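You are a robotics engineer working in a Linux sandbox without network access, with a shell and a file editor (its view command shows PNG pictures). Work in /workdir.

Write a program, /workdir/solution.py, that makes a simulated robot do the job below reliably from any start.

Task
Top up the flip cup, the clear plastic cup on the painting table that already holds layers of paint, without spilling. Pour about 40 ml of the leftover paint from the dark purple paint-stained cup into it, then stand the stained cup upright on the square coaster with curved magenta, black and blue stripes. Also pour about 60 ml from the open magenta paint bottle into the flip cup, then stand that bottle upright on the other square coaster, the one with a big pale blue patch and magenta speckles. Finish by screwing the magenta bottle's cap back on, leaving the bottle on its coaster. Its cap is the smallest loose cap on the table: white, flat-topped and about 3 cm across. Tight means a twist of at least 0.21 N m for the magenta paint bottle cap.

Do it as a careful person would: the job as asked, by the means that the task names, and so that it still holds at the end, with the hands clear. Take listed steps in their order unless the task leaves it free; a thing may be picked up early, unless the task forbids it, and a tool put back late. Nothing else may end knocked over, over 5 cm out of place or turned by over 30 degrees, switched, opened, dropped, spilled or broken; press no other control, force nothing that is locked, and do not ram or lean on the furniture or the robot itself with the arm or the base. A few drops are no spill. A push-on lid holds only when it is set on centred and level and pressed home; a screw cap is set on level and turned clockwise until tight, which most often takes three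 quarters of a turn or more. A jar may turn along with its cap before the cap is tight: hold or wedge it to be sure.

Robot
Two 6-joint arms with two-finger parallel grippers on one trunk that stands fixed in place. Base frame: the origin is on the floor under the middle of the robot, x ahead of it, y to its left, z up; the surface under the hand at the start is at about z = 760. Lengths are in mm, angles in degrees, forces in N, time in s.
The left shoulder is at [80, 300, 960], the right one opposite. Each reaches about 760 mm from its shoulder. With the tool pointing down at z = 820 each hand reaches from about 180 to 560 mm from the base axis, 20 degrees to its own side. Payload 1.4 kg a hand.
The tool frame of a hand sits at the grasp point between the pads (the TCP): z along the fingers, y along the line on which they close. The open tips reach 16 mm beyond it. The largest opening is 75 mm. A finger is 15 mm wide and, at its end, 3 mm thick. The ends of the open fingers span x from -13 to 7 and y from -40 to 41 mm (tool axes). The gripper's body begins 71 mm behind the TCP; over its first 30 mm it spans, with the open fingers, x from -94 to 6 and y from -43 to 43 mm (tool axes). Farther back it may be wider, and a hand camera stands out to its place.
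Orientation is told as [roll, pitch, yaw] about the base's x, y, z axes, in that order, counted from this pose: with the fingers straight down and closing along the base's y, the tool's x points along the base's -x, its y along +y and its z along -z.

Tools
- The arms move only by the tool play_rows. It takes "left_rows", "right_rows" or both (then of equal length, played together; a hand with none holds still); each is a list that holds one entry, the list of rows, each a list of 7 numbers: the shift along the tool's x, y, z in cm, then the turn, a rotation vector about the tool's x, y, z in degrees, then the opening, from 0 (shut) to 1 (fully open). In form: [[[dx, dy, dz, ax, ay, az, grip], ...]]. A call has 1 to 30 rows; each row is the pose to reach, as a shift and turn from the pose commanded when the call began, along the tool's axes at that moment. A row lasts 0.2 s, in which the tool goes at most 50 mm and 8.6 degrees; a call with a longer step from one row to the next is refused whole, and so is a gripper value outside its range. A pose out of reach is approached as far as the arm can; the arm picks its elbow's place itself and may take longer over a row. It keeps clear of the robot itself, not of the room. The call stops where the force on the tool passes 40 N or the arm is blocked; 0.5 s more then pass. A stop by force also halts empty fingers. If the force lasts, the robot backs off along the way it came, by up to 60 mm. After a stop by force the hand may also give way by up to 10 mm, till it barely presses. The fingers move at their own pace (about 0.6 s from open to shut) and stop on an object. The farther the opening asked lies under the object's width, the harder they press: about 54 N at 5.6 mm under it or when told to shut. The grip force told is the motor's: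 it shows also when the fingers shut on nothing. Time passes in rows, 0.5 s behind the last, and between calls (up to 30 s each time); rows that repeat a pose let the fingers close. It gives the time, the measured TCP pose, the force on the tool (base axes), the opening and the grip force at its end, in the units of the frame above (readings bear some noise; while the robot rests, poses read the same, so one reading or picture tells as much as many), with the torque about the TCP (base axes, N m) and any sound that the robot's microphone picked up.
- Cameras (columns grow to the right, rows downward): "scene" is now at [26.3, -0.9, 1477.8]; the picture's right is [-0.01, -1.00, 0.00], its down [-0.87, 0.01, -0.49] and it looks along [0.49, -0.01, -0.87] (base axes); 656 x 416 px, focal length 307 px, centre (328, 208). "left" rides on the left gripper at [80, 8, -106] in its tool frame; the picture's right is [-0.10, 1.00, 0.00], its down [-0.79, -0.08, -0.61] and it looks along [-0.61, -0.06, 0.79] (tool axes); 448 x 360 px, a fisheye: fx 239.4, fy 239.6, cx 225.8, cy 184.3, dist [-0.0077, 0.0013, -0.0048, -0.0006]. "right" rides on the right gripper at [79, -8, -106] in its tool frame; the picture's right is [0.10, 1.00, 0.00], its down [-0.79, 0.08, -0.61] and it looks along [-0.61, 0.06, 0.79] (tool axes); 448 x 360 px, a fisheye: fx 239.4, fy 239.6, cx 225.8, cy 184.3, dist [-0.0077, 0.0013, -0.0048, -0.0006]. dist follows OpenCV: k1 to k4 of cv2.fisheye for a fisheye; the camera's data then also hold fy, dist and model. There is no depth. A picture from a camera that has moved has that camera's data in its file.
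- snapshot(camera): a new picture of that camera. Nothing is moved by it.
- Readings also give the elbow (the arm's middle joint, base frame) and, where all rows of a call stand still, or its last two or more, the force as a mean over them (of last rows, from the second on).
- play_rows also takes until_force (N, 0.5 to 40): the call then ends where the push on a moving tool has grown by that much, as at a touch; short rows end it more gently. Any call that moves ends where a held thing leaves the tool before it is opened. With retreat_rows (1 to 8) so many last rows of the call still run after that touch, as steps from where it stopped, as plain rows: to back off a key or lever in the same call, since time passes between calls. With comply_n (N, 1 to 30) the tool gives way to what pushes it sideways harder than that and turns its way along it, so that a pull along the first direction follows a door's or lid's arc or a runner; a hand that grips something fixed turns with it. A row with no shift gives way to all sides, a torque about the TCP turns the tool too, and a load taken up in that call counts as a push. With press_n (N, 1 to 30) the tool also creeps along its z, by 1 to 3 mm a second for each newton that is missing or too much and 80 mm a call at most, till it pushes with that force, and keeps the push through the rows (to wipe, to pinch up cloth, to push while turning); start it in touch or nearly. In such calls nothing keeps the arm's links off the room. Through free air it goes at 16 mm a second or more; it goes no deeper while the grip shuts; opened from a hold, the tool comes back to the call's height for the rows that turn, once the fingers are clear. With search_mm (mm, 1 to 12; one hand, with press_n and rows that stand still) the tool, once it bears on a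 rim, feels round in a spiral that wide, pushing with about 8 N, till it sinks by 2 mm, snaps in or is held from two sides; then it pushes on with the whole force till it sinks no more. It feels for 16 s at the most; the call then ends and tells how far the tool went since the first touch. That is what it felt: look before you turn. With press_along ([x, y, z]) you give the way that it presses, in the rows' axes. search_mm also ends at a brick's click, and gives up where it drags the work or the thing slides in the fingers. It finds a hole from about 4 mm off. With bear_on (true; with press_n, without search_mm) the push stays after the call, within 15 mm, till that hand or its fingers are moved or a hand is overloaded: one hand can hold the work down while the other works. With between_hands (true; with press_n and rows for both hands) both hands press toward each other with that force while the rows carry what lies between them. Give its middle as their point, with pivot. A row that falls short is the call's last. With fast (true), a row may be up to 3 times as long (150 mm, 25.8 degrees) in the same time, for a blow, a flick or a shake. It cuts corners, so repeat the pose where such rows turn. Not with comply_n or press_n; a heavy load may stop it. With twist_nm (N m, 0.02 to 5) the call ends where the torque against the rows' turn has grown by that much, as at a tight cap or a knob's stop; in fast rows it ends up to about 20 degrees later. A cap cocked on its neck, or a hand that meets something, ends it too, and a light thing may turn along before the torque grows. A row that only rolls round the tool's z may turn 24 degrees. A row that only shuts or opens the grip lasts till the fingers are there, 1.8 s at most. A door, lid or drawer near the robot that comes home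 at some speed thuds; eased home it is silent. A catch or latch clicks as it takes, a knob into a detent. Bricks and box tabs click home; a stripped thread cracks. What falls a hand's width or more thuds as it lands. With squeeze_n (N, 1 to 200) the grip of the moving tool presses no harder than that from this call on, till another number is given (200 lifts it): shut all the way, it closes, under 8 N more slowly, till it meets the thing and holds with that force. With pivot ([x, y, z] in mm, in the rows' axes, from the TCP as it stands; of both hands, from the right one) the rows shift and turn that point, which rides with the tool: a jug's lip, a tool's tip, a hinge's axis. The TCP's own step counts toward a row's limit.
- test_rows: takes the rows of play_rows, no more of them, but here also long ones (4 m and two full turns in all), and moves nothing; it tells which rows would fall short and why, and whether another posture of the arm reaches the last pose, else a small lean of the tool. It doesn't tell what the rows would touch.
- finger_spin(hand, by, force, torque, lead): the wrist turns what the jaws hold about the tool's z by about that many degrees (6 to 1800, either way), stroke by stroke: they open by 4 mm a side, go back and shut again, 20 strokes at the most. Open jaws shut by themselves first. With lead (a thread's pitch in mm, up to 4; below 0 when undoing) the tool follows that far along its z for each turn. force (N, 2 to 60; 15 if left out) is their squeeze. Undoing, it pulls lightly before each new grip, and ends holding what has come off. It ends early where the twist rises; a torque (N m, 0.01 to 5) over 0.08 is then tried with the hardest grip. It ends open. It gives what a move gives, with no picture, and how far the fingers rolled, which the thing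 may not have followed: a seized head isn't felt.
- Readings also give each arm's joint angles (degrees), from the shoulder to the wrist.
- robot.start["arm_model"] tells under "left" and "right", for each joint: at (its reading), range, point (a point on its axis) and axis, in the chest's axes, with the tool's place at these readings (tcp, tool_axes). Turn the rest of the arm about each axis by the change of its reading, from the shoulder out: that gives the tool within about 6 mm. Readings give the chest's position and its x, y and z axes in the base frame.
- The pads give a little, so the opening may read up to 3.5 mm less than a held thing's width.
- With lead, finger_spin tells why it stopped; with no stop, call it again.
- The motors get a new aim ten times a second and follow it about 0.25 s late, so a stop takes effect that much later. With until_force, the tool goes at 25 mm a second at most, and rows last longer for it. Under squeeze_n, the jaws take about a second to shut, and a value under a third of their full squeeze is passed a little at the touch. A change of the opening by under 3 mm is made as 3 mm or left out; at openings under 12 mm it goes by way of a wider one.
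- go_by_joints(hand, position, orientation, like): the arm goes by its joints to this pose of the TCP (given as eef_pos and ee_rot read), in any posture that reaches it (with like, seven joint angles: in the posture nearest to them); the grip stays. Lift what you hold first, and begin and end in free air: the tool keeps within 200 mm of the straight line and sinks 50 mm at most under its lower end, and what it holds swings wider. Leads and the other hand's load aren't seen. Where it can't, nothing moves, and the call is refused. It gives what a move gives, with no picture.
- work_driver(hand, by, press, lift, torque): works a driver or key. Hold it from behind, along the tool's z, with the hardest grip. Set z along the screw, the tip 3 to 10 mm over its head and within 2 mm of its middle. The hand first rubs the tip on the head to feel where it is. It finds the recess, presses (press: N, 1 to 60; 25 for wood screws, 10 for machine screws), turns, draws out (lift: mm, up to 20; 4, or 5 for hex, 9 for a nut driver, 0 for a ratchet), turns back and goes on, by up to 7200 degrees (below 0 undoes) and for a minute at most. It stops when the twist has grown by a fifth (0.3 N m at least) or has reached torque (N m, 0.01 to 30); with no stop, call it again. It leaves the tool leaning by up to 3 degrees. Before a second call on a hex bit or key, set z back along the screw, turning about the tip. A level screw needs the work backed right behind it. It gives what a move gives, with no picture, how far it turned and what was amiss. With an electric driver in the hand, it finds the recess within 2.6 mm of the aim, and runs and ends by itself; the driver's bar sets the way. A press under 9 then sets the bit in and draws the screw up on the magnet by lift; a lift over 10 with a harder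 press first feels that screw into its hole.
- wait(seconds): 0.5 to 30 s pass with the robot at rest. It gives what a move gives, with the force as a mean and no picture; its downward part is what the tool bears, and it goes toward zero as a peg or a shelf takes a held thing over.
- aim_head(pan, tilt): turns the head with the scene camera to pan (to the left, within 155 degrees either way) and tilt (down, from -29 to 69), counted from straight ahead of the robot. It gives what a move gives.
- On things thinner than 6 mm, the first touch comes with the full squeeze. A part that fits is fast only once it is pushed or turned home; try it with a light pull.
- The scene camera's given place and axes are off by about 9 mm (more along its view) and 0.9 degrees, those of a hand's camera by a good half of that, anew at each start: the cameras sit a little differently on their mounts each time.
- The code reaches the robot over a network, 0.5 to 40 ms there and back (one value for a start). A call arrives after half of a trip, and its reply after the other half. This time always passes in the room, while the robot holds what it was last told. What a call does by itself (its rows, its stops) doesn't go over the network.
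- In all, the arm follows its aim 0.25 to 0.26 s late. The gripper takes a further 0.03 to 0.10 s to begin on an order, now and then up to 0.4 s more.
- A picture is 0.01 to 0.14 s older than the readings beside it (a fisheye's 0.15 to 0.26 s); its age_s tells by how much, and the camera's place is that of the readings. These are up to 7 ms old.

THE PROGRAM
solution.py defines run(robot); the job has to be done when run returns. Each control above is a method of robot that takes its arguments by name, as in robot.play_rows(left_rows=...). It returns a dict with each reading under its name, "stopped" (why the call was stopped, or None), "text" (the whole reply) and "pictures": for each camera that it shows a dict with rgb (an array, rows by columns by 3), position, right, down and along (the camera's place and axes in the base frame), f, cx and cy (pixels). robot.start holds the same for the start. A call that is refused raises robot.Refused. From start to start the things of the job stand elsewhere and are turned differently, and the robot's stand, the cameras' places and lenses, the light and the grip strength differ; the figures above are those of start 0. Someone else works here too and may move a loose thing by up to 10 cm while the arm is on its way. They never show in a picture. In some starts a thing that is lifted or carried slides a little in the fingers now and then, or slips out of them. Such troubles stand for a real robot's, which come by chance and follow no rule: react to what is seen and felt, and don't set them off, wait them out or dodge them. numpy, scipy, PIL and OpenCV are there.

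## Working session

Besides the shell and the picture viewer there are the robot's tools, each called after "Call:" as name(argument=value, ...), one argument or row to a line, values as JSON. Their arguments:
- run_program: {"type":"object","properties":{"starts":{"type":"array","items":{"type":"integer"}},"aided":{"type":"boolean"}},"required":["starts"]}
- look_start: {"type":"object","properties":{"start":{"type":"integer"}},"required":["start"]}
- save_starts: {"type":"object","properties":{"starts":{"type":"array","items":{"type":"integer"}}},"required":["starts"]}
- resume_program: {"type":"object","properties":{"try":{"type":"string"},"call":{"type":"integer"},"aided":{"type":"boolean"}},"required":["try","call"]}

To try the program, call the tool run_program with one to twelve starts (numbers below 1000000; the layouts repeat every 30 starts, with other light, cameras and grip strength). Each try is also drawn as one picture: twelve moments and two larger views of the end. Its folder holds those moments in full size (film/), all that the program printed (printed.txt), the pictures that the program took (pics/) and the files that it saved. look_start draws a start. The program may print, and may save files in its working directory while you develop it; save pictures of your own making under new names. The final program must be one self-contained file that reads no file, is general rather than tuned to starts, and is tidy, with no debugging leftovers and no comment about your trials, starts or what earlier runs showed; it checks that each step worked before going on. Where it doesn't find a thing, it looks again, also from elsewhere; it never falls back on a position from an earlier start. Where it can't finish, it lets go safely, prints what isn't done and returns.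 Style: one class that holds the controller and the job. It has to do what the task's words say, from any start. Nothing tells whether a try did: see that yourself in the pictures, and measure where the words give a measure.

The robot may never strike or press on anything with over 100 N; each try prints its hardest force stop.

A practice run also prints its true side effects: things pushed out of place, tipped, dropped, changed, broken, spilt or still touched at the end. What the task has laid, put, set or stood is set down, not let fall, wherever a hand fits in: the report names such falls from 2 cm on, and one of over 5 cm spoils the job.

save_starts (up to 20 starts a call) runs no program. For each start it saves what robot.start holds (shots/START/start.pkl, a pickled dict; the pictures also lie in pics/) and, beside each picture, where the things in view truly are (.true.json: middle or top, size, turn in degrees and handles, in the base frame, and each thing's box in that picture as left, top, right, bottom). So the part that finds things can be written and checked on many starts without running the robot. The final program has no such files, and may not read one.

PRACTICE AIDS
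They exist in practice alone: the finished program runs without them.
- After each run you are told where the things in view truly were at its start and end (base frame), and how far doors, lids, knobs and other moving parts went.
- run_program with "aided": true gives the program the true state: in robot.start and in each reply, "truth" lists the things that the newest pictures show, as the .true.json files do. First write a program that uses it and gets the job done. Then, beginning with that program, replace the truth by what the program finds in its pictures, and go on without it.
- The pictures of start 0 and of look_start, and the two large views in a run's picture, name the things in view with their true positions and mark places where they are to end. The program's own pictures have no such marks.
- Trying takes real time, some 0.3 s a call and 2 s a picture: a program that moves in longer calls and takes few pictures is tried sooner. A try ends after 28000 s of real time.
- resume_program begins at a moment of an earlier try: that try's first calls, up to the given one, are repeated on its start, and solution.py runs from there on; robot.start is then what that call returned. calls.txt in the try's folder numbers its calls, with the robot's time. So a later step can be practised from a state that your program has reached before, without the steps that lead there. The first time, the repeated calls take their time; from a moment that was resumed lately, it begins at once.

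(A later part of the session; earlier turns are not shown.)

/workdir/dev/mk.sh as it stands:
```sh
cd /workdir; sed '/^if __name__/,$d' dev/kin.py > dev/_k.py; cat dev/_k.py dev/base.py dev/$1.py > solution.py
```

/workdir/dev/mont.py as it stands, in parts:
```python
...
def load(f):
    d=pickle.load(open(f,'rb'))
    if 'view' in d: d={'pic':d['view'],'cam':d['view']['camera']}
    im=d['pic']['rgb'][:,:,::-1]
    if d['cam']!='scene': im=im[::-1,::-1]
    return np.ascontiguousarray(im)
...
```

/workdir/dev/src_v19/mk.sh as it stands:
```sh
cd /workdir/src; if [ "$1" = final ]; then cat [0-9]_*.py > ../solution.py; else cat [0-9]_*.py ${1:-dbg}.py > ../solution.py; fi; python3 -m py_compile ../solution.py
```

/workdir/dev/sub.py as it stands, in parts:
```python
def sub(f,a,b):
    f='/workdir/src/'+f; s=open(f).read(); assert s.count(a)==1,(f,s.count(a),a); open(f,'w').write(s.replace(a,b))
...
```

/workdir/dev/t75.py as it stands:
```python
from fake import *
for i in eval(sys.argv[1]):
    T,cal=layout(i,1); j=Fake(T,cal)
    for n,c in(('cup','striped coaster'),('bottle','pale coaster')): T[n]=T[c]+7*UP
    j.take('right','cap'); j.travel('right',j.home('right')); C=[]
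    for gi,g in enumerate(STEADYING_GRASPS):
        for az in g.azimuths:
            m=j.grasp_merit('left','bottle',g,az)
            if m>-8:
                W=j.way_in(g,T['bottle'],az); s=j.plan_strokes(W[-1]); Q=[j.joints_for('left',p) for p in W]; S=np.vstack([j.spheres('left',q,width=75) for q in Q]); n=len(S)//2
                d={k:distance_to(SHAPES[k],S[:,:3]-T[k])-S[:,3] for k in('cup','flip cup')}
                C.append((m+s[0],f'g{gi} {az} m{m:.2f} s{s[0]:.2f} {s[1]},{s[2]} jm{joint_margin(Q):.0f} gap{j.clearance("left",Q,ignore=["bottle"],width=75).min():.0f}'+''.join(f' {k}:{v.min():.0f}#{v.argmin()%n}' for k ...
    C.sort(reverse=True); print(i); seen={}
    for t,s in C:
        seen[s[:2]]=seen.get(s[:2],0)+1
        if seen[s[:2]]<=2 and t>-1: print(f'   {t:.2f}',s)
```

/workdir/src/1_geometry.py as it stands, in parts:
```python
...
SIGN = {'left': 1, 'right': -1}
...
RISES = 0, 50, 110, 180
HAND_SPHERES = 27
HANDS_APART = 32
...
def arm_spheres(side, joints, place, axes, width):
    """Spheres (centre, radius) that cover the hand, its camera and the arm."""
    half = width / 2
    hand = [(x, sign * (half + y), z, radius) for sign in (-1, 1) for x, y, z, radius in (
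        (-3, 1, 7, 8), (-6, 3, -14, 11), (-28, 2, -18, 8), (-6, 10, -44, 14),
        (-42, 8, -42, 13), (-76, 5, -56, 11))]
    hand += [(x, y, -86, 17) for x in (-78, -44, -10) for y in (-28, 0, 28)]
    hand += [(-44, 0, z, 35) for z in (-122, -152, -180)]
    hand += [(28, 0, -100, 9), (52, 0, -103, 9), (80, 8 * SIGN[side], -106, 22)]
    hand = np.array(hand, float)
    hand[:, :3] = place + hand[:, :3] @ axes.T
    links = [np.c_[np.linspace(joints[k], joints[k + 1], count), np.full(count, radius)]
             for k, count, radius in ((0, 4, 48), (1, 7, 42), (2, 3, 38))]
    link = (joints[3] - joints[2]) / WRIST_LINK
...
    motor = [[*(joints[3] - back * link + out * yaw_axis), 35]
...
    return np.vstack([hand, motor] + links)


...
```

View /workdir/view/a.png

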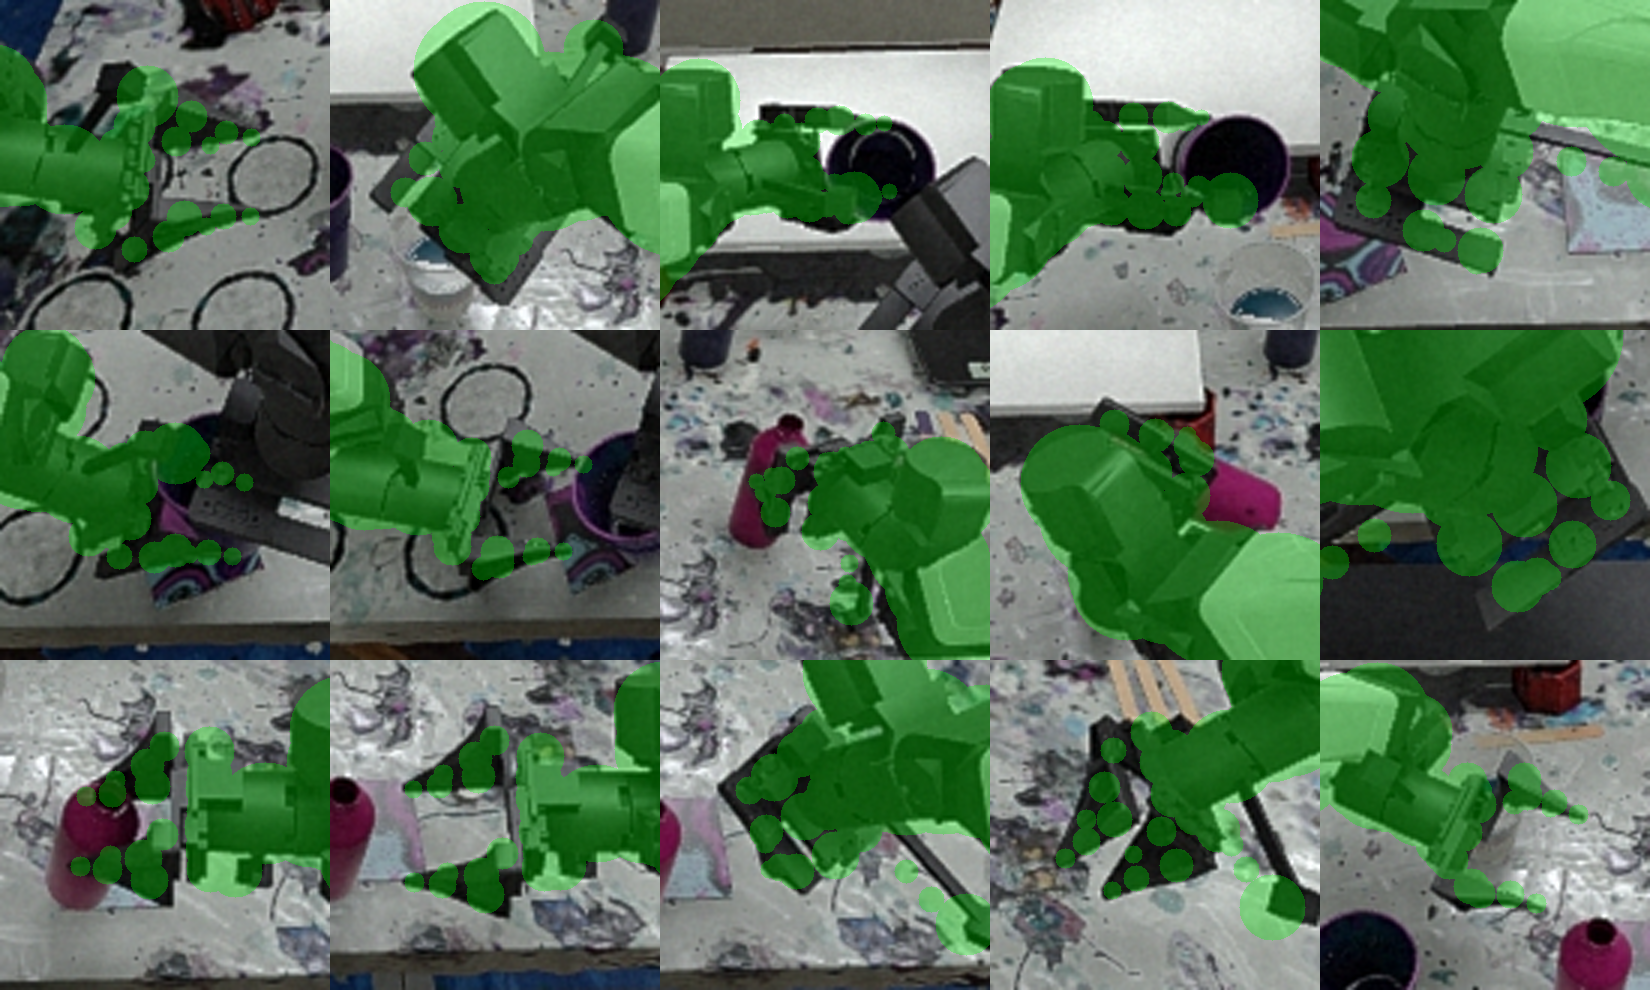

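```bash
cd /workdir/dev; python3 - <<'E'
from sub import *
sub('1_geometry.py','''        (-3, 1, 7, 8), (-6, 3, -14, 11), (-28, 2, -18, 8), (-6, 10, -44, 14),
        (-42, 8, -42, 13), (-76, 5, -56, 11))]
''','''        (-3, 1, 7, 8), (-6, 3, -14, 11), (-28, 2, -18, 8), (-6, 9, -40, 13), (-42, 8, -42, 13),
        (-76, 5, -56, 11), (0, 19, -58, 8), (-44, 18, -58, 8), (-87, 18, -58, 8))]
''')
sub('1_geometry.py',"hand += [(28, 0, -100, 9), (52, 0, -103, 9), (80, 8 * SIGN[side], -106, 22)]","hand += [(16, 0, -128, 9), (48, 0, -120, 9), (82, 4 * SIGN[side], -112, 23)]")
sub('1_geometry.py',"HAND_SPHERES = 27","HAND_SPHERES = 33")
E
OMP_NUM_THREADS=1 python3 t74.py 035_start18 035_start6 035_start10;  OMP_NUM_THREADS=1 python3 t75.py '(2,14,16,19,18,4,6)'; cd ..; python3 - <<'E'
import pickle,numpy as np,glob
for f in sorted(glob.glob('runs/03[145]_*/record.pkl')):
    F=open(f,'rb'); H=[]
    while 1:
        try: n,tool,a,r=pickle.load(F)
        except Exception: break
        for t in r.get('truth') or []:
            if t['name']=='paint stained cup' and t['centre'][2]==829 and t['tilt']<2 and (not H or np.hypot(*(np.array(t['centre'][:2])-H[-1][1]))>1.5): H.append((n,t['centre'][:2]))
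    print(f.split('/')[1],H)
E
```

```text
2
   1.52 g0 -117 m0.02 s1.50 96,16 jm2 gap5 cup:5#15 flip cup:49#6
   1.31 g3 -117 m0.33 s0.99 96,16 jm10 gap8 cup:8#7 flip cup:49#16
   1.14 g2 -21 m0.40 s0.75 112,32 jm25 gap6 cup:10#15 flip cup:107#9
   1.10 g2 -15 m0.36 s0.74 104,24 jm29 gap6 cup:23#15 flip cup:111#9
   1.00 g3 -27 m0.05 s0.95 104,24 jm24 gap0 cup:3#15 flip cup:107#9
14
   1.27 g2 -15 m0.55 s0.72 104,24 jm37 gap12 cup:14#15 flip cup:77#9
   1.21 g3 -15 m0.31 s0.90 104,32 jm41 gap4 cup:12#16 flip cup:81#9
   1.18 g2 -9 m0.49 s0.69 104,32 jm30 gap10 cup:21#15 flip cup:80#9
   1.17 g3 -21 m0.22 s0.95 104,24 jm44 gap2 cup:2#16 flip cup:79#9
   0.25 g1 -21 m-0.88 s1.13 96,16 jm20 gap-1 cup:4#15 flip cup:74#9
16
   1.69 g0 -105 m0.19 s1.50 88,8 jm10 gap3 cup:3#49 flip cup:25#35
   1.66 g0 -111 m0.16 s1.50 88,8 jm3 gap15 cup:20#26 flip cup:15#35
   1.58 g3 -105 m0.59 s0.99 96,16 jm14 gap14 cup:14#24 flip cup:46#34
   1.28 g3 -99 m0.29 s0.99 96,16 jm18 gap4 cup:4#27 flip cup:70#16
   1.09 g2 -99 m0.18 s0.92 104,48 jm10 gap3 cup:3#24 flip cup:67#15
   0.91 g2 -57 m0.16 s0.75 112,32 jm4 gap6 cup:6#26 flip cup:117#10
   -0.05 g1 -99 m-1.22 s1.16 104,40 jm5 gap-1 cup:-1#24 flip cup:67#15
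19
   1.37 g3 -39 m0.42 s0.95 96,16 jm19 gap7 cup:7#15 flip cup:102#9
   1.27 g2 -33 m0.52 s0.75 112,32 jm17 gap10 cup:12#15 flip cup:101#9
   1.16 g2 -27 m0.41 s0.76 104,24 jm21 gap7 cup:25#15 flip cup:104#9
   1.15 g3 -33 m0.20 s0.95 96,16 jm21 gap2 cup:16#16 flip cup:105#9
18
   1.71 g1 -99 m0.48 s1.23 112,48 jm23 gap10 cup:17#47 flip cup:10#15
   1.71 g1 -93 m0.52 s1.19 112,56 jm28 gap11 cup:11#50 flip cup:16#15
   1.69 g3 -63 m0.74 s0.95 112,32 jm28 gap20 cup:29#50 flip cup:69#16
   1.68 g2 -87 m0.76 s0.93 112,64 jm36 gap22 cup:22#50 flip cup:25#15
   1.67 g2 -69 m0.87 s0.80 112,80 jm24 gap28 cup:28#50 flip cup:60#15
   1.65 g3 -69 m0.69 s0.96 112,32 jm30 gap17 cup:17#50 flip cup:59#16
4
   1.56 g3 -27 m0.68 s0.87 88,8 jm22 gap18 cup:18#16 flip cup:131#9
   1.53 g3 -21 m0.75 s0.79 88,16 jm26 gap21 cup:28#16 flip cup:135#9
   1.50 g2 -9 m0.85 s0.65 88,24 jm26 gap28 cup:42#15 flip cup:138#9
   1.48 g2 -3 m0.88 s0.60 88,32 jm32 gap31 cup:49#15 flip cup:142#9
   1.47 g1 9 m0.65 s0.81 80,48 jm17 gap18 cup:63#12 flip cup:150#0
   1.42 g1 3 m0.54 s0.88 80,40 jm24 gap13 cup:58#12 flip cup:146#9
   1.10 g0 27 m0.55 s0.55 96,64 jm11 gap19 cup:73#0 flip cup:139#9
6
   1.71 g3 -33 m0.75 s0.95 80,0 jm26 gap21 cup:21#15 flip cup:91#9
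   1.67 g3 -27 m0.75 s0.92 88,8 jm28 gap21 cup:30#15 flip cup:95#9
   1.65 g1 9 m0.78 s0.87 88,48 jm17 gap25 cup:80#15 flip cup:81#0
   1.60 g0 -111 m0.13 s1.47 72,-8 jm3 gap11 cup:11#15 flip cup:49#6
   1.58 g2 -21 m0.91 s0.67 88,16 jm22 gap31 cup:36#15 flip cup:95#9
   1.58 g2 -9 m0.94 s0.65 88,24 jm32 gap34 cup:59#15 flip cup:93#0
   1.57 g1 3 m0.68 s0.89 88,40 jm24 gap19 cup:73#15 flip cup:85#0
   1.16 g0 27 m0.73 s0.44 96,64 jm12 gap27 cup:96#0 flip cup:72#9
031_start14 [(156, [340.0, 22.0]), (486, [336.0, 23.0])]
031_start2 [(152, [315.0, 115.0])]
031_start4 [(164, [402.0, 171.0])]
031_start8 [(165, [386.0, 100.0])]
034_start10 []
034_start11 [(98, [340.0, 132.0])]
034_start12 [(93, [406.0, 191.0])]
034_start13 [(91, [296.0, 136.0])]
034_start15 [(83, [319.0, 312.0]), (84, [317.0, 310.0])]
034_start5 [(88, [285.0, 151.0])]
034_start7 [(89, [321.0, 38.0])]
034_start9 [(99, [402.0, 152.0])]
035_start10 [(124, [268.0, 183.0])]
035_start14 [(117, [338.0, 20.0])]
035_start16 [(168, [314.0, 233.0])]
035_start17 [(223, [397.0, 219.0])]
035_start18 [(154, [288.0, 119.0]), (336, [283.0, 125.0])]
035_start19 [(165, [331.0, 122.0]), (370, [320.0, 113.0]), (445, [323.0, 121.0]), (447, [324.0, 125.0])]
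035_start4 [(106, [401.0, 170.0])]
035_start6 [(110, [390.0, 150.0])]
```

View /workdir/view/a.png

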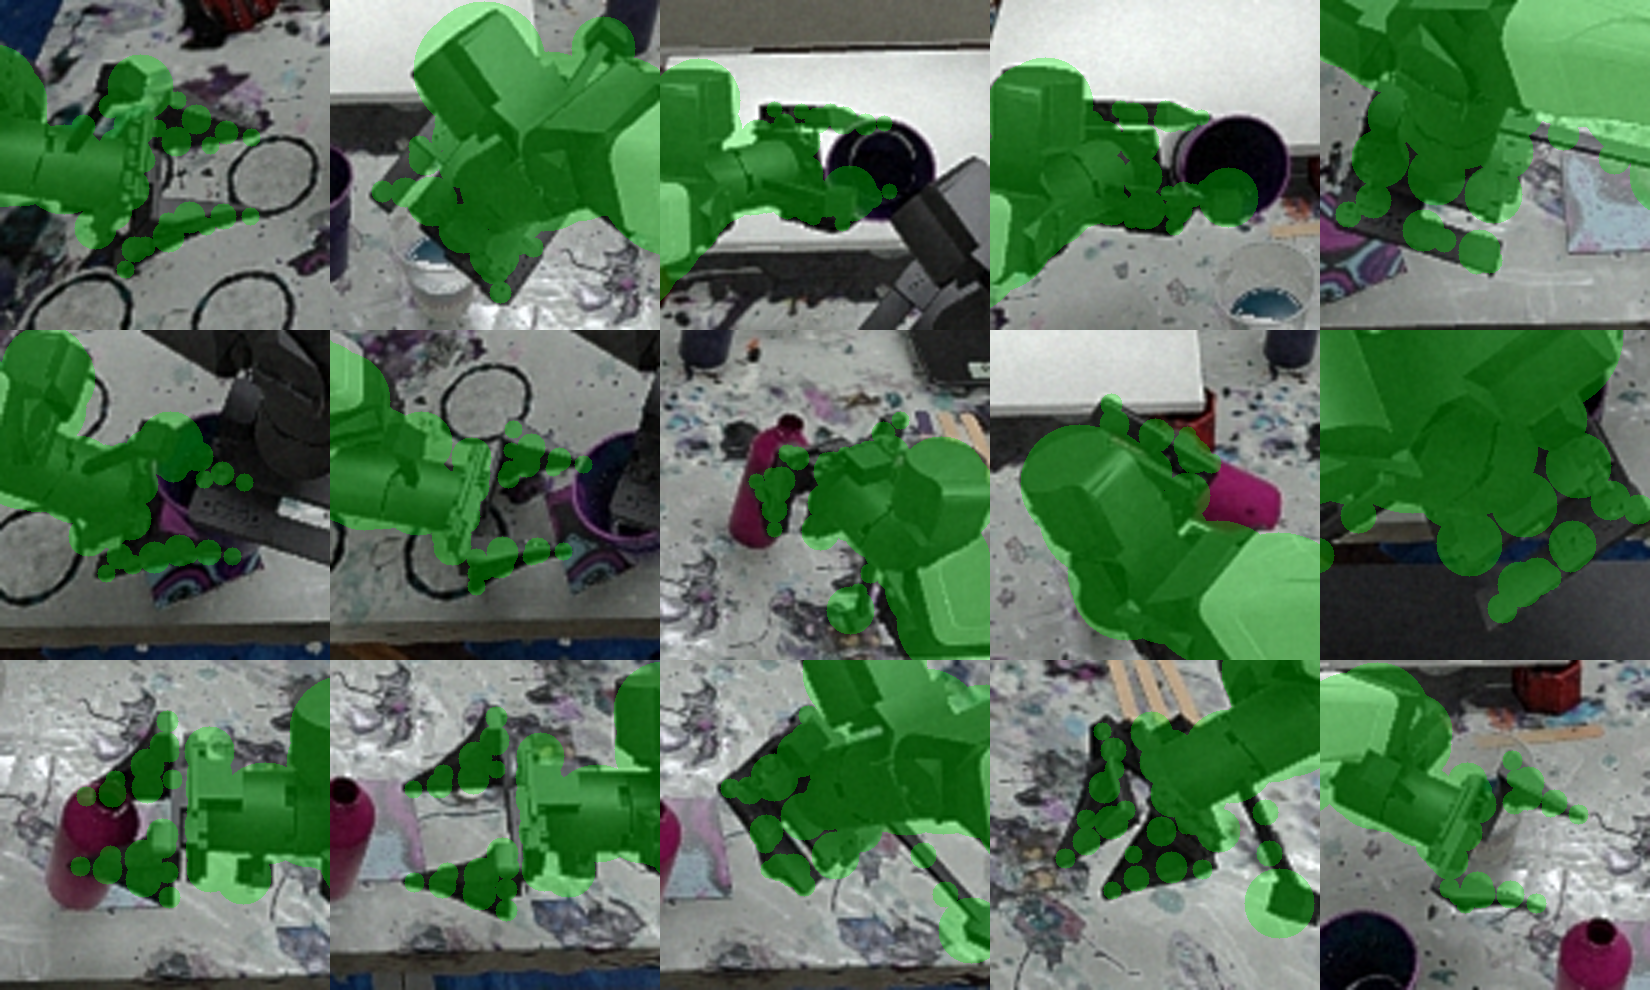

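```bash
cd /workdir; ls src dev | head -100; wc -l src/*.py; cat src/mk.sh
```

```text
dev:
_k.py
ba.pkl
base.py
c2.py
clash.pkl
crop.py
e1.py
e2.py
e3.py
e4.py
e5.py
e6.py
e7.py
e8.py
e9.py
ed.py
fake.py
kin.py
lay.py
lg.sh
lv.py
m2.py
mk.sh
mkreplay.py
mont.py
ov.py
own.pkl
pl.sh
pours.pkl
rec.py
replay.py
src_v19
src_v20
src_v29
src_v30
sub.py
sv.py
t1.py
t10.py
t11.py
t12.py
t13.py
t14.py
t15.py
t16.py
t17.py
t18.py
t19.py
t2.py
t20.py
t21.py
t22.py
t23.py
t24.py
t25.py
t26.py
t27.py
t28.py
t29.py
t3.py
t30.py
t31.py
t32.py
t33.py
t34.py
t35.py
t36.py
t37.py
t38.py
t39.py
t4.py
t40.py
t41.py
t42.py
t43.py
t44.py
t45.py
t46.py
t47.py
t48.py
t49.py
t5.py
t50.py
t51.py
t52.py
t53.py
t54.py
t55.py
t56.py
t57.py
t58.py
t59.py
t5h.py
t6.py
t60.py
t61.py
t62.py
t63.py
t64.py
  312 src/1_geometry.py
  321 src/2_vision.py
  440 src/3_control.py
  162 src/4_find.py
  168 src/5_handle.py
  125 src/6_pour.py
  151 src/7_cap.py
   53 src/8_job.py
  105 src/dbg.py
   15 src/dbg_body.py
   19 src/dbg_survey.py
   19 src/exp.py
 1890 total
cd /workdir/src; if [ "$1" = final ]; then cat [0-9]_*.py > ../solution.py; else cat [0-9]_*.py dbg.py $1 > ../solution.py; fi; python3 -m py_compile ../solution.py
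```

```bash
cd /workdir; cat src/7_cap.py; cat dev/t75.py
```

```text
    # ---- The cap ----

    def cap_pose(self, foot, azimuth):
        return self.tool_pose('right', foot, turn([0, 0, azimuth]))

    def cap_azimuth(self):
        return azimuth_of(self.held_pose('right')[1][:, 0])

    def plan_strokes(self, holding):
        """Merit, start and end of the best stroke on the cap beside the left hand in this pose."""
        mouth = self.things['bottle'] + MOUTH_HEIGHT * UP
        holder = self.spheres('left', self.joints_for('left', holding), width=57) - [0, 0, 0, 6]
        azimuths = np.arange(-40, 116, 8)
        azimuths = azimuths[azimuths >= min(azimuth_of(holding[1][:, 2]) + HANDS_APART, 64)]
        merits = [self.merit('right', [self.cap_pose(mouth + rise * UP, azimuth) for rise in (-13, 34)],
                             20, ignore=['bottle'], other=holder, width=44)
                  for azimuth in azimuths]
        return max((min(merits[k:k + count + 1]) + count / 20, azimuths[k + count], azimuths[k])
                   for count in range(4, 11) for k in range(len(azimuths) - count))

    def steady_bottle(self):
        """Hold the bottle on its coaster with the left hand, leaving room for the right."""
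        if self.arms['left'].grip > 0:
            self.grip('left', 'bottle', STEADYING_GRASPS, lambda pose: self.plan_strokes(pose)[0])
            self.relax('left')

    def find_mouth(self, mouth):
        """Middle of the bottle's mouth at its known height, as the right hand sees it past the cap."""
        view = self.look('right')
        self.check_hold('right', [view])
        mouth, match = search_mouth(view, mouth)
        if match < GOOD_MATCH['mouth']:
            raise RuntimeError("the bottle's mouth cannot be seen")
        self.things['bottle'] = np.r_[mouth[:2], self.things['bottle'][2]]
        return mouth

    def lower_cap(self, mouth, azimuth):
        """Lower the cap along the neck's axis till it rests; return its height."""
        for rise, tolerance in ((8, 1.2), (3, 0.5)):
            self.glide('right', self.cap_pose(mouth + rise * UP, azimuth), 0.25)
            self.settle('right', self.cap_pose(mouth + rise * UP, azimuth), tolerance)
        heights = [self.held_pose('right')[0][2]]
        while len(heights) < 3 or heights[-3] - heights[-1] > 2 and heights[-1] > mouth[2] - 16:
            self.glide('right', self.cap_pose(np.r_[mouth[:2], heights[-1] - 3], azimuth), 0.1)
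            heights.append(self.held_pose('right')[0][2])
        return heights[-1]

    def feel_for_neck(self):
        """Let the cap, which rests on the rim, search round for the neck; return its height."""
        self.relax('right')
        self.send('right', [self.arms['right'].aim] * 3, press_n=5, search_mm=6,
                  press_along=(-self.pose('right')[1][2]).tolist())
        return self.held_pose('right')[0][2]

    def seat_cap(self, azimuth):
        """Set the cap level on the neck, so that it sinks onto the thread."""
        mouth = self.things['bottle'] + (MOUTH_HEIGHT + FLEX) * UP
        top = mouth[2]
        self.travel('right', self.cap_pose(mouth + 35 * UP, azimuth))
        for attempt, further in enumerate((0, 0, -1.2, 1.2, 0, -2.4, 2.4)):
            for rise, tolerance in ((33, 1.5), (27, 1.2)):
                self.settle('right', self.cap_pose(mouth + rise * UP, azimuth), tolerance)
                mouth = self.find_mouth(mouth)
            rim = height = self.lower_cap(mouth + further * heading(azimuth), azimuth)
            if attempt and height > top - 7:
                height = self.feel_for_neck()
            if height < top - 7:
                self.relax('right')
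                return self.held_pose('right')[0]
            self.lift_cap(14)
            mouth[2] = np.clip(rim + 0.7 * FLEX, top - 4, top + 4)
        self.lift_cap(20)
        raise RuntimeError('the cap does not go onto the neck')

    def lift_cap(self, rise):
        place, axes = self.pose('right')
        self.glide('right', (place + rise * UP, axes), 0.25)

    def swivel(self, foot, azimuth, **options):
        """Turn the right hand about the bottle's axis; return the angle and any stop."""
        start = self.cap_azimuth()
        path = [self.joints_for('right', self.cap_pose(foot, angle))
                for angle in np.linspace(start, azimuth, int(abs(azimuth - start) / 4) + 2)[1:]]
        stopped = self.follow('right', path, 0.9, **options)
        return start - self.cap_azimuth(), stopped

    def prove_twist(self):
        """Wind the hand on in small steps; return the twist that the cap withstands, if enough."""
        arm, start = self.arms['right'], self.cap_azimuth()
        for _ in range(22):
            place, axes = arm.aim
            wound = axes @ turn(-0.6 * arm.held.axes[:, 2])
            if self.send('right', [(place + (axes - wound) @ arm.held.foot, wound)] * 2):
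                break
            twist = self.reading['right_ft_torque'][2]
            if twist >= PROVING_TWIST:
                return twist - JOINT_DRAG
            if start - self.cap_azimuth() > 10:
                break
        return None

    def regrip(self, foot, azimuth):
        """Open the fingers round the cap, turn them to an azimuth and shut them again."""
        self.relax('right')
        self.set_grip('right', 0.58)
        self.swivel(foot, azimuth)
        self.settle('right', self.cap_pose(foot, azimuth), 2)
        self.set_grip('right', 0.0, squeeze_n=GRASPS['cap'].squeeze)

    def screw(self, foot, start, end):
        """Turn the cap clockwise, stroke by stroke, till it is tight; else take it off again."""
        total = 0
        for _ in range(14):
            turned, stopped = self.swivel(foot, end, twist_nm=STOPPING_TWIST)
            total += turned
            twist = stopped and 'torque' in stopped and self.prove_twist()
            if twist and total >= LEAST_TURN:
                print(f'The cap is tight after {total:.0f} degrees, at about {twist:.2f} N m.')
                return
            if twist:
                self.relax('right')
                self.swivel(foot, start)
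                for _ in range(int(np.ceil((total - turned) / (start - end)))):
                    self.regrip(foot, end)
                    self.swivel(foot, start)
                break
            self.regrip(foot, start)
        self.lift_cap(45)
        raise RuntimeError('the cap does not run down its thread')

    def close_bottle(self):
        """Screw the cap on with the right hand while the left one holds the bottle."""
        self.take('right', 'cap')
        self.travel('right', self.home('right'))
        self.steady_bottle()
        _, start, end = self.plan_strokes(self.pose('left'))
        self.screw(self.seat_cap(start), start, end)
        self.arms['right'].held = None

    def clear_hands(self):
        """Open the hands that carry nothing and take them out of the way."""
        for side in ('right', 'left'):
            arm = self.arms[side]
            if arm.held:
                continue
            if arm.grip == 0:
                self.relax(side)
                self.release(side, 52)
                self.travel(side, self.home(side))
        self.go_home()
from fake import *
for i in eval(sys.argv[1]):
    T,cal=layout(i,1); j=Fake(T,cal)
    for n,c in(('cup','striped coaster'),('bottle','pale coaster')): T[n]=T[c]+7*UP
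    j.take('right','cap'); j.travel('right',j.home('right')); C=[]
    for gi,g in enumerate(STEADYING_GRASPS):
        for az in g.azimuths:
            m=j.grasp_merit('left','bottle',g,az)
            if m>-8:
                W=j.way_in(g,T['bottle'],az); s=j.plan_strokes(W[-1]); Q=[j.joints_for('left',p) for p in W]; S=np.vstack([j.spheres('left',q,width=75) for q in Q]); n=len(S)//2
                d={k:distance_to(SHAPES[k],S[:,:3]-T[k])-S[:,3] for k in('cup','flip cup')}
                C.append((m+s[0],f'g{gi} {az} m{m:.2f} s{s[0]:.2f} {s[1]},{s[2]} jm{joint_margin(Q):.0f} gap{j.clearance("left",Q,ignore=["bottle"],width=75).min():.0f}'+''.join(f' {k}:{v.min():.0f}#{v.argmin()%n}' for k,v in d.items())))
    C.sort(reverse=True); print(i); seen={}
    for t,s in C:
        seen[s[:2]]=seen.get(s[:2],0)+1
        if seen[s[:2]]<=2 and t>-1: print(f'   {t:.2f}',s)
```

```bash
cd /workdir; cat src/1_geometry.py
```

```text
"""Top up the flip cup from the stained cup and the magenta bottle, then cap the bottle.

Lengths are in mm and angles in degrees.  The arms' readings are corrected by matching the
hand cameras' view of the table cloth against the scene camera's; things are found by
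fitting their outlines to the pictures; the free hand watches the paint level in each pour.
"""
import itertools
from functools import partial
from types import SimpleNamespace

import cv2
import numpy as np
from scipy.spatial.transform import Rotation

TABLE = 760.0
UP = np.array([0.0, 0.0, 1.0])
SIGN = {'left': 1, 'right': -1}
OTHER = {'left': 'right', 'right': 'left'}

# The arm: base turn, shoulder, elbow, wrist pitch, wrist yaw, wrist roll.
SHOULDERS = {side: np.array([60.0, 300.0 * sign, 960.0]) for side, sign in SIGN.items()}
TOOL_DOWN = np.diag([-1.0, 1.0, -1.0])
UPPER_ARM, FOREARM, WRIST_LINK, ELBOW_ZERO = 264.0, 252.25, 73.9, 13.75
WRIST = np.array([-44.0, 0.0, -166.5])
JOINT_RANGE = np.array([[-148, 173], [-88, 118], [2, 175], [-88, 88], [2, 178], [-118, 118]])
JOINT_FRICTION = np.array([0.17, 0.66, 0.38, 0.27, 0.32, 0.3])
FINGERTIP = np.array([7.0, 38.6, 13.0])
FLEX = 1.2

# Calibration of one arm: joint offsets, their part that varies with posture, shift of the
# arm's base, shift and turn of the hand camera; and that of the scene camera.
OFFSET, DRIFT, SHIFT, MOUNT = slice(0, 6), slice(6, 12), slice(12, 15), slice(15, 21)
ARM_SPREAD = np.array([0.7, 0.8, 0.8, 3.5, 3.0, 3.0, 0.1, 0.12, 0.15, 0.25, 0.25, 0.25,
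                       10, 10, 8, 4.5, 4.5, 4.5, 0.35, 0.35, 0.35])
SCENE_SPREAD = np.array([4.5, 4.5, 7.0, 0.5, 0.5, 0.5])
PART = {'scene': slice(0, 6), 'left': slice(6, 27), 'right': slice(27, 48)}

# Round things as (height, radius) pairs.
CUP_SHAPE = np.array([(0, 28), (63, 37.7), (80, 39.5), (119, 44), (122.5, 46)])
FLIP_SHAPE = np.array([(0, 28), (63, 37.7), (80, 39.5), (119, 44), (121.5, 47)])
BOTTLE_SHAPE = np.array([(0, 28.5), (124, 28.5), (135, 26), (145, 20), (155, 12.8), (170, 12.5)])
MOUTH_HEIGHT, MOUTH_RADIUS = BOTTLE_SHAPE[-1, 0], 11.3
CAP_SHAPE = np.array([(0, 15.7), (15.5, 15.7), (17, 14.7)])
COASTER_SHAPE = np.array([(0, 62), (7, 62)])
SHAPES = {'cup': CUP_SHAPE, 'flip cup': FLIP_SHAPE, 'bottle': BOTTLE_SHAPE, 'cap': CAP_SHAPE,
          'striped coaster': COASTER_SHAPE, 'pale coaster': COASTER_SHAPE}

# The coasters' faces in 1 cm cells, from pale blue (0) over grey or black (2) to magenta (9).
PATTERNS = {
    'striped coaster': ('2353241111', '4443154344', '5320023320', '1123332000', '1478775201',
                        '2678888423', '2323588524', '1123258624', '0455427854', '2411425775'),
    'pale coaster': ('1137886564', '0013674674', '0101344784', '1100245686', '1000122367',
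                     '2000001136', '4000100025', '3000000025', '1210000025', '2431101212')}

GOOD_MATCH = {'cup': 0.52, 'flip cup': 0.33, 'bottle': 0.48, 'mouth': 0.8, 'cap': 0.48,
              'striped coaster': 0.75, 'pale coaster': 0.75}
WORKSPACE = np.array([500.0, 20.0, TABLE]), (290, 420)

MOVED_BY = 100
RISES = 0, 50, 110, 180
HAND_SPHERES = 33
HANDS_APART = 32
POUR_GAP = 20
CUP_WALL = 0.7
LEVELS, SWELLS = np.arange(40, 115, 0.2), np.arange(-3, 30, 0.2)
USUAL_LEVEL, SKIN_HEIGHT, FIRST_RISE, ML_PER_MM, ENOUGH = 58.0, 1.2, 0.9, 3.9, 0.8
STOPPING_TWIST, PROVING_TWIST, JOINT_DRAG, LEAST_TURN = 0.3, 0.45, 0.13, 120

PLACINGS = ('left', 'cup', 'striped coaster'), ('right', 'bottle', 'pale coaster')

# Each pour: millilitres, tilts to plan for, the step that keeps up a gentle flow, and the
# millilitres that still run out while tilting back.
POURS = {'cup': SimpleNamespace(amount=40, tilts=(60, 72, 84, 94, 104), step=1.0, tail=2.7),
         'bottle': SimpleNamespace(amount=60, tilts=(55, 70, 84, 96, 108), step=0.6, tail=5)}

# How each thing is taken: pitch and roll of the tool, azimuths to choose from, the TCP's way
# in as (back, up) from the thing's foot, the opening, the squeeze, and the width it must have.
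GRASPS = {
    'cup': SimpleNamespace(pitch=42, roll=180, azimuths=range(-135, -20, 8), opening=1.0,
                           way=((70, 135), (70, 37), (1, 35)), squeeze=25, widths=(56, 71)),
    'bottle': SimpleNamespace(pitch=12, roll=0, azimuths=range(-45, 85, 8), opening=1.0,
                              way=((90, 108), (0, 105)), squeeze=30, widths=(50, 61)),
    'cap': SimpleNamespace(pitch=65, roll=0, azimuths=range(-70, 115, 8), opening=0.75,
                           way=((4, 100), (4, 46), (4, 21)), squeeze=30, widths=(26, 35))}
STEADYING_GRASPS = [
    SimpleNamespace(pitch=pitch, roll=roll, azimuths=range(-135, 30, 6), opening=1.0,
                    way=((56, height + 4), (3, height)), squeeze=35, widths=(50, 61))
    for pitch, roll, height in ((12, 180, 100), (7, 0, 100), (12, 0, 100), (20, 0, 62))]


def turn(vector):
    """Rotation matrix of a rotation vector."""
    return cv2.Rodrigues(np.radians(np.asarray(vector, float)))[0]


def turn_vector(matrix):
    return Rotation.from_matrix(matrix).as_rotvec(degrees=True)


def turn_onto(a, b):
    """The least rotation that takes direction a to direction b."""
    axis = np.cross(a, b)
    sine = np.linalg.norm(axis)
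    return turn(axis / max(sine, 1e-9) * np.degrees(np.arctan2(sine, a @ b)))


def heading(azimuth):
    return np.array([np.cos(np.radians(azimuth)), np.sin(np.radians(azimuth)), 0.0])


def azimuth_of(direction):
    return np.degrees(np.arctan2(direction[1], direction[0]))


def ring(count):
    return np.array([heading(360 * k / count) for k in range(count)])


def attitude(azimuth, pitch, roll=0):
    """Tool axes for fingers that point along an azimuth, pitched down from the horizontal."""
    return turn([0, 0, azimuth]) @ turn([0, pitch - 90, 0]) @ TOOL_DOWN @ turn([0, 0, roll])


def skeleton(side, q):
    """The arm's joint centres from shoulder to wrist, and the tool's place and axes."""
    sign = SIGN[side]
    base = turn([0, 0, -sign * q[0]])
    upper = 90 - q[1]
    fore = upper - q[2] + ELBOW_ZERO
    pitch = q[3] + ELBOW_ZERO - fore
    slopes = np.radians([0, upper, fore, -pitch])
    links = np.c_[np.cos(slopes), np.zeros(4), np.sin(slopes)]
    links *= np.array([20, UPPER_ARM, FOREARM, WRIST_LINK])[:, None]
    joints = SHOULDERS[side] + np.cumsum(links, 0) @ base.T
    axes = (base @ turn([0, pitch - 90, 0]) @ TOOL_DOWN
            @ turn([-sign * (q[4] - 90), 0, 0]) @ turn([0, 0, -sign * q[5]]))
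    return joints, joints[3] - axes @ WRIST, axes


def forward(side, q):
    return skeleton(side, q)[1:]


def inverse(side, place, axes):
    """Joint angles for a tool pose; beyond reach the elbow angle falls below its range."""
    sign = SIGN[side]
    wrist = place + axes @ WRIST - SHOULDERS[side]
    azimuth = azimuth_of(wrist)
    local = turn([0, 0, -azimuth]) @ axes
    z = local[:, 2]
    pitch = np.arctan2(-z[2], z[0])
    x = np.array([-np.sin(pitch), 0, -np.cos(pitch)])
    y = np.array([z[1] * x[2], z[2] * x[0] - z[0] * x[2], -z[1] * x[0]])
    roll = np.arctan2(local[:, 0] @ y, local[:, 0] @ x)
    out = np.hypot(wrist[0], wrist[1]) - 20 - WRIST_LINK * np.cos(pitch)
    high = wrist[2] + WRIST_LINK * np.sin(pitch)
    cosine = (out ** 2 + high ** 2 - UPPER_ARM ** 2 - FOREARM ** 2) / (2 * UPPER_ARM * FOREARM)
    bend = np.arccos(max(cosine, -1)) if cosine < 1 else 1 - cosine
    upper = np.arctan2(high, out) + np.arctan2(FOREARM * np.sin(bend),
                                               UPPER_ARM + FOREARM * np.cos(bend))
    q = np.degrees([0, -upper, bend, pitch + upper - bend,
                    sign * np.arcsin(np.clip(z[1], -1, 1)), -sign * roll])
    return q + [-sign * azimuth, 90, ELBOW_ZERO, -ELBOW_ZERO, 90, 0]


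def joint_margin(q):
    """Least angle that is left to a joint's stop or to the stretched elbow."""
    q = np.atleast_2d(q)
    return min((q - JOINT_RANGE[:, 0]).min(), (JOINT_RANGE[:, 1] - q).min(),
               (q[:, 2].min() - ELBOW_ZERO - 14) / 2)


def straight(start, end):
    """Closely spaced poses on the straight way from one pose to another."""
    shift, rotation = end[0] - start[0], turn_vector(start[1].T @ end[1])
    count = int(max(np.linalg.norm(shift) / 15, np.linalg.norm(rotation) / 4)) + 1
    return [(start[0] + shift * k / count, start[1] @ turn(rotation * k / count))
            for k in range(1, count + 1)]


def to_pixels(view, rays):
    """Pixels of directions given in the camera's axes."""
    if view.lens is None:
        return rays[..., :2] / np.maximum(rays[..., 2:], 1e-3) * view.focal + view.centre
    radius = np.maximum(np.hypot(rays[..., 0], rays[..., 1]), 1e-9)
    angle = np.minimum(np.arctan2(radius, rays[..., 2]), 1.5)
    scale = angle * np.polyval(view.lens, angle ** 2) / radius
    return rays[..., :2] * scale[..., None] * view.focal + view.centre


def project(view, points):
    return to_pixels(view, (points - view.place) @ view.axes)


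def to_rays(view, pixels):
    """Directions of pixels, in the camera's axes."""
    flat = (pixels - view.centre) / view.focal
    if view.lens is None:
        return np.concatenate([flat, np.ones_like(flat[..., :1])], -1)
    radius = np.maximum(np.linalg.norm(flat, axis=-1, keepdims=True), 1e-9)
    angle = radius
    for _ in range(4):
        angle = radius / np.polyval(view.lens, angle ** 2)
    return np.concatenate([flat * np.sin(angle) / radius, np.cos(angle)], -1)


def on_table(view, pixels):
    rays = to_rays(view, pixels) @ view.axes.T
    return view.place + rays * (TABLE - view.place[2]) / np.minimum(rays[..., 2:], -1e-3)


def sample(image, pixels, smoothing=cv2.INTER_LINEAR):
    """Values of an image at an array of pixels; zero outside."""
    grid = np.clip(pixels, -9, 999).astype(np.float32).reshape(-1, 2)
    padded = np.zeros((-(-len(grid) // 512) * 512, 2), np.float32)
    padded[:len(grid)] = grid
    values = cv2.remap(image, padded.reshape(-1, 512, 2), None, smoothing)
    return values.reshape(len(padded), -1)[:len(grid)].reshape(pixels.shape[:-1] + image.shape[2:])


def hide(mask, view, points):
    """Clear the part of a mask that a convex body covers."""
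    points = points[(points - view.place) @ view.axes[:, 2] > 5]
    if len(points) > 2:
        hull = cv2.convexHull(np.clip(project(view, points), -999, 1999).astype(np.int32))
        cv2.fillConvexPoly(mask, hull, 0)


def blur(image, sigma):
    return cv2.GaussianBlur(image, (0, 0), sigma)


def texture(rgb):
    """Band-passed half-size picture that does not depend on exposure."""
    small = cv2.resize(rgb, None, fx=0.5, fy=0.5, interpolation=cv2.INTER_AREA)
    small = np.log(small.astype(np.float32) + 20)
    return blur(small, 0.7) - blur(small, 4)


def match_cloth(view, scene, search, half=9):
    """Pairs of pixels that show the same spot of the table in a hand's and the scene view."""
    height, width = view.rgb.shape[:2]
    grid = np.dstack(np.meshgrid(np.arange(width), np.arange(height))).astype(float)
    spots = on_table(view, grid)
    pixels = project(scene, spots)
    usable = (sample(scene.cloth, pixels) > 0.5) & (view.open > 0.5)
    usable &= np.linalg.norm(spots - view.place, axis=-1) < 7 * (view.place[2] - TABLE)
    seen = texture(view.rgb)
    expected = texture(sample(scene.rgb, pixels, cv2.INTER_CUBIC))
    expected = cv2.copyMakeBorder(expected, *[search] * 4, cv2.BORDER_CONSTANT, value=0)
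    pairs = []
    for y, x in itertools.product(range(half, height // 2 - half, half - 1),
                                  range(half, width // 2 - half, half - 1)):
        patch = seen[y - half:y + half + 1, x - half:x + half + 1]
        if usable[2 * (y - half):2 * (y + half), 2 * (x - half):2 * (x + half)].mean() < 0.7:
            continue
        around = expected[y - half:y + half + 1 + 2 * search, x - half:x + half + 1 + 2 * search]
        likeness = cv2.matchTemplate(around, patch, cv2.TM_CCOEFF_NORMED)
        _, best, _, (i, j) = cv2.minMaxLoc(likeness)
        if best < 0.6 or patch.std() < 0.015 or not (0 < i < 2 * search and 0 < j < 2 * search):
            continue
        n = likeness[j - 1:j + 2, i - 1:i + 2].astype(float)
        mixed = (n[0, 2] + n[2, 0] - n[0, 0] - n[2, 2]) / 4
        bend = np.array([[2 * best - n[1, 0] - n[1, 2], mixed],
                         [mixed, 2 * best - n[0, 1] - n[2, 1]]])
        if np.linalg.eigvalsh(bend)[0] > 0.015:
            peak = np.linalg.solve(bend, [n[1, 2] - n[1, 0], n[2, 1] - n[0, 1]]) / 2
            pairs.append([x, y, *(peak + [x + i - search, y + j - search])])
    pairs = 2 * np.reshape(pairs, (-1, 4)) + 0.5
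    return pairs[:, :2], project(scene, on_table(view, pairs[:, 2:]))


def arm_spheres(side, joints, place, axes, width):
    """Spheres (centre, radius) that cover the hand, its camera and the arm."""
    half = width / 2
    hand = [(x, sign * (half + y), z, radius) for sign in (-1, 1) for x, y, z, radius in (
        (-3, 1, 7, 8), (-6, 3, -14, 11), (-28, 2, -18, 8), (-6, 9, -40, 13), (-42, 8, -42, 13),
        (-76, 5, -56, 11), (0, 19, -58, 8), (-44, 18, -58, 8), (-87, 18, -58, 8))]
    hand += [(x, y, -86, 17) for x in (-78, -44, -10) for y in (-28, 0, 28)]
    hand += [(-44, 0, z, 35) for z in (-122, -152, -180)]
    hand += [(16, 0, -128, 9), (48, 0, -120, 9), (82, 4 * SIGN[side], -112, 23)]
    hand = np.array(hand, float)
    hand[:, :3] = place + hand[:, :3] @ axes.T
    links = [np.c_[np.linspace(joints[k], joints[k + 1], count), np.full(count, radius)]
             for k, count, radius in ((0, 4, 48), (1, 7, 42), (2, 3, 38))]
    link = (joints[3] - joints[2]) / WRIST_LINK
    yaw_axis = np.cross(link, np.cross(UP, heading(azimuth_of(joints[3] - joints[0]))))
    motor = [[*(joints[3] - back * link + out * yaw_axis), 35]
             for back, out in ((0, 45), (0, 71), (16, 70), (38, 26))]
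    return np.vstack([hand, motor] + links)


def skin(shape):
    """Points all over a round thing, in its own axes."""
    heights = np.unique(np.r_[shape[:, 0], np.arange(0, shape[-1, 0], 16)])
    return np.vstack([ring(15) * np.interp(z, *shape.T) + z * UP for z in heights])


def slipped(foot, axes, pinch, slips):
    """Poses of a thing that has turned about its pinched point and slid along its axis."""
    turned = axes @ Rotation.from_rotvec(slips[:, :1] * [0, 1, 0], degrees=True).as_matrix()
    return foot + axes @ pinch - np.einsum('nij,nj->ni', turned, pinch - slips[:, 1:2] * UP), turned


def distance_to(shape, points):
    """Distance of points from an upright round thing at the origin; negative inside."""
    radius = np.maximum(np.interp(points[..., 2] - 8, *shape.T),
                        np.interp(points[..., 2] + 8, *shape.T))
    aside, above = np.hypot(points[..., 0], points[..., 1]) - radius, points[..., 2] - shape[-1, 0]
    return (np.hypot(np.maximum(aside, 0), np.maximum(above, 0))
            + np.minimum(np.maximum(aside, above), 0))
```

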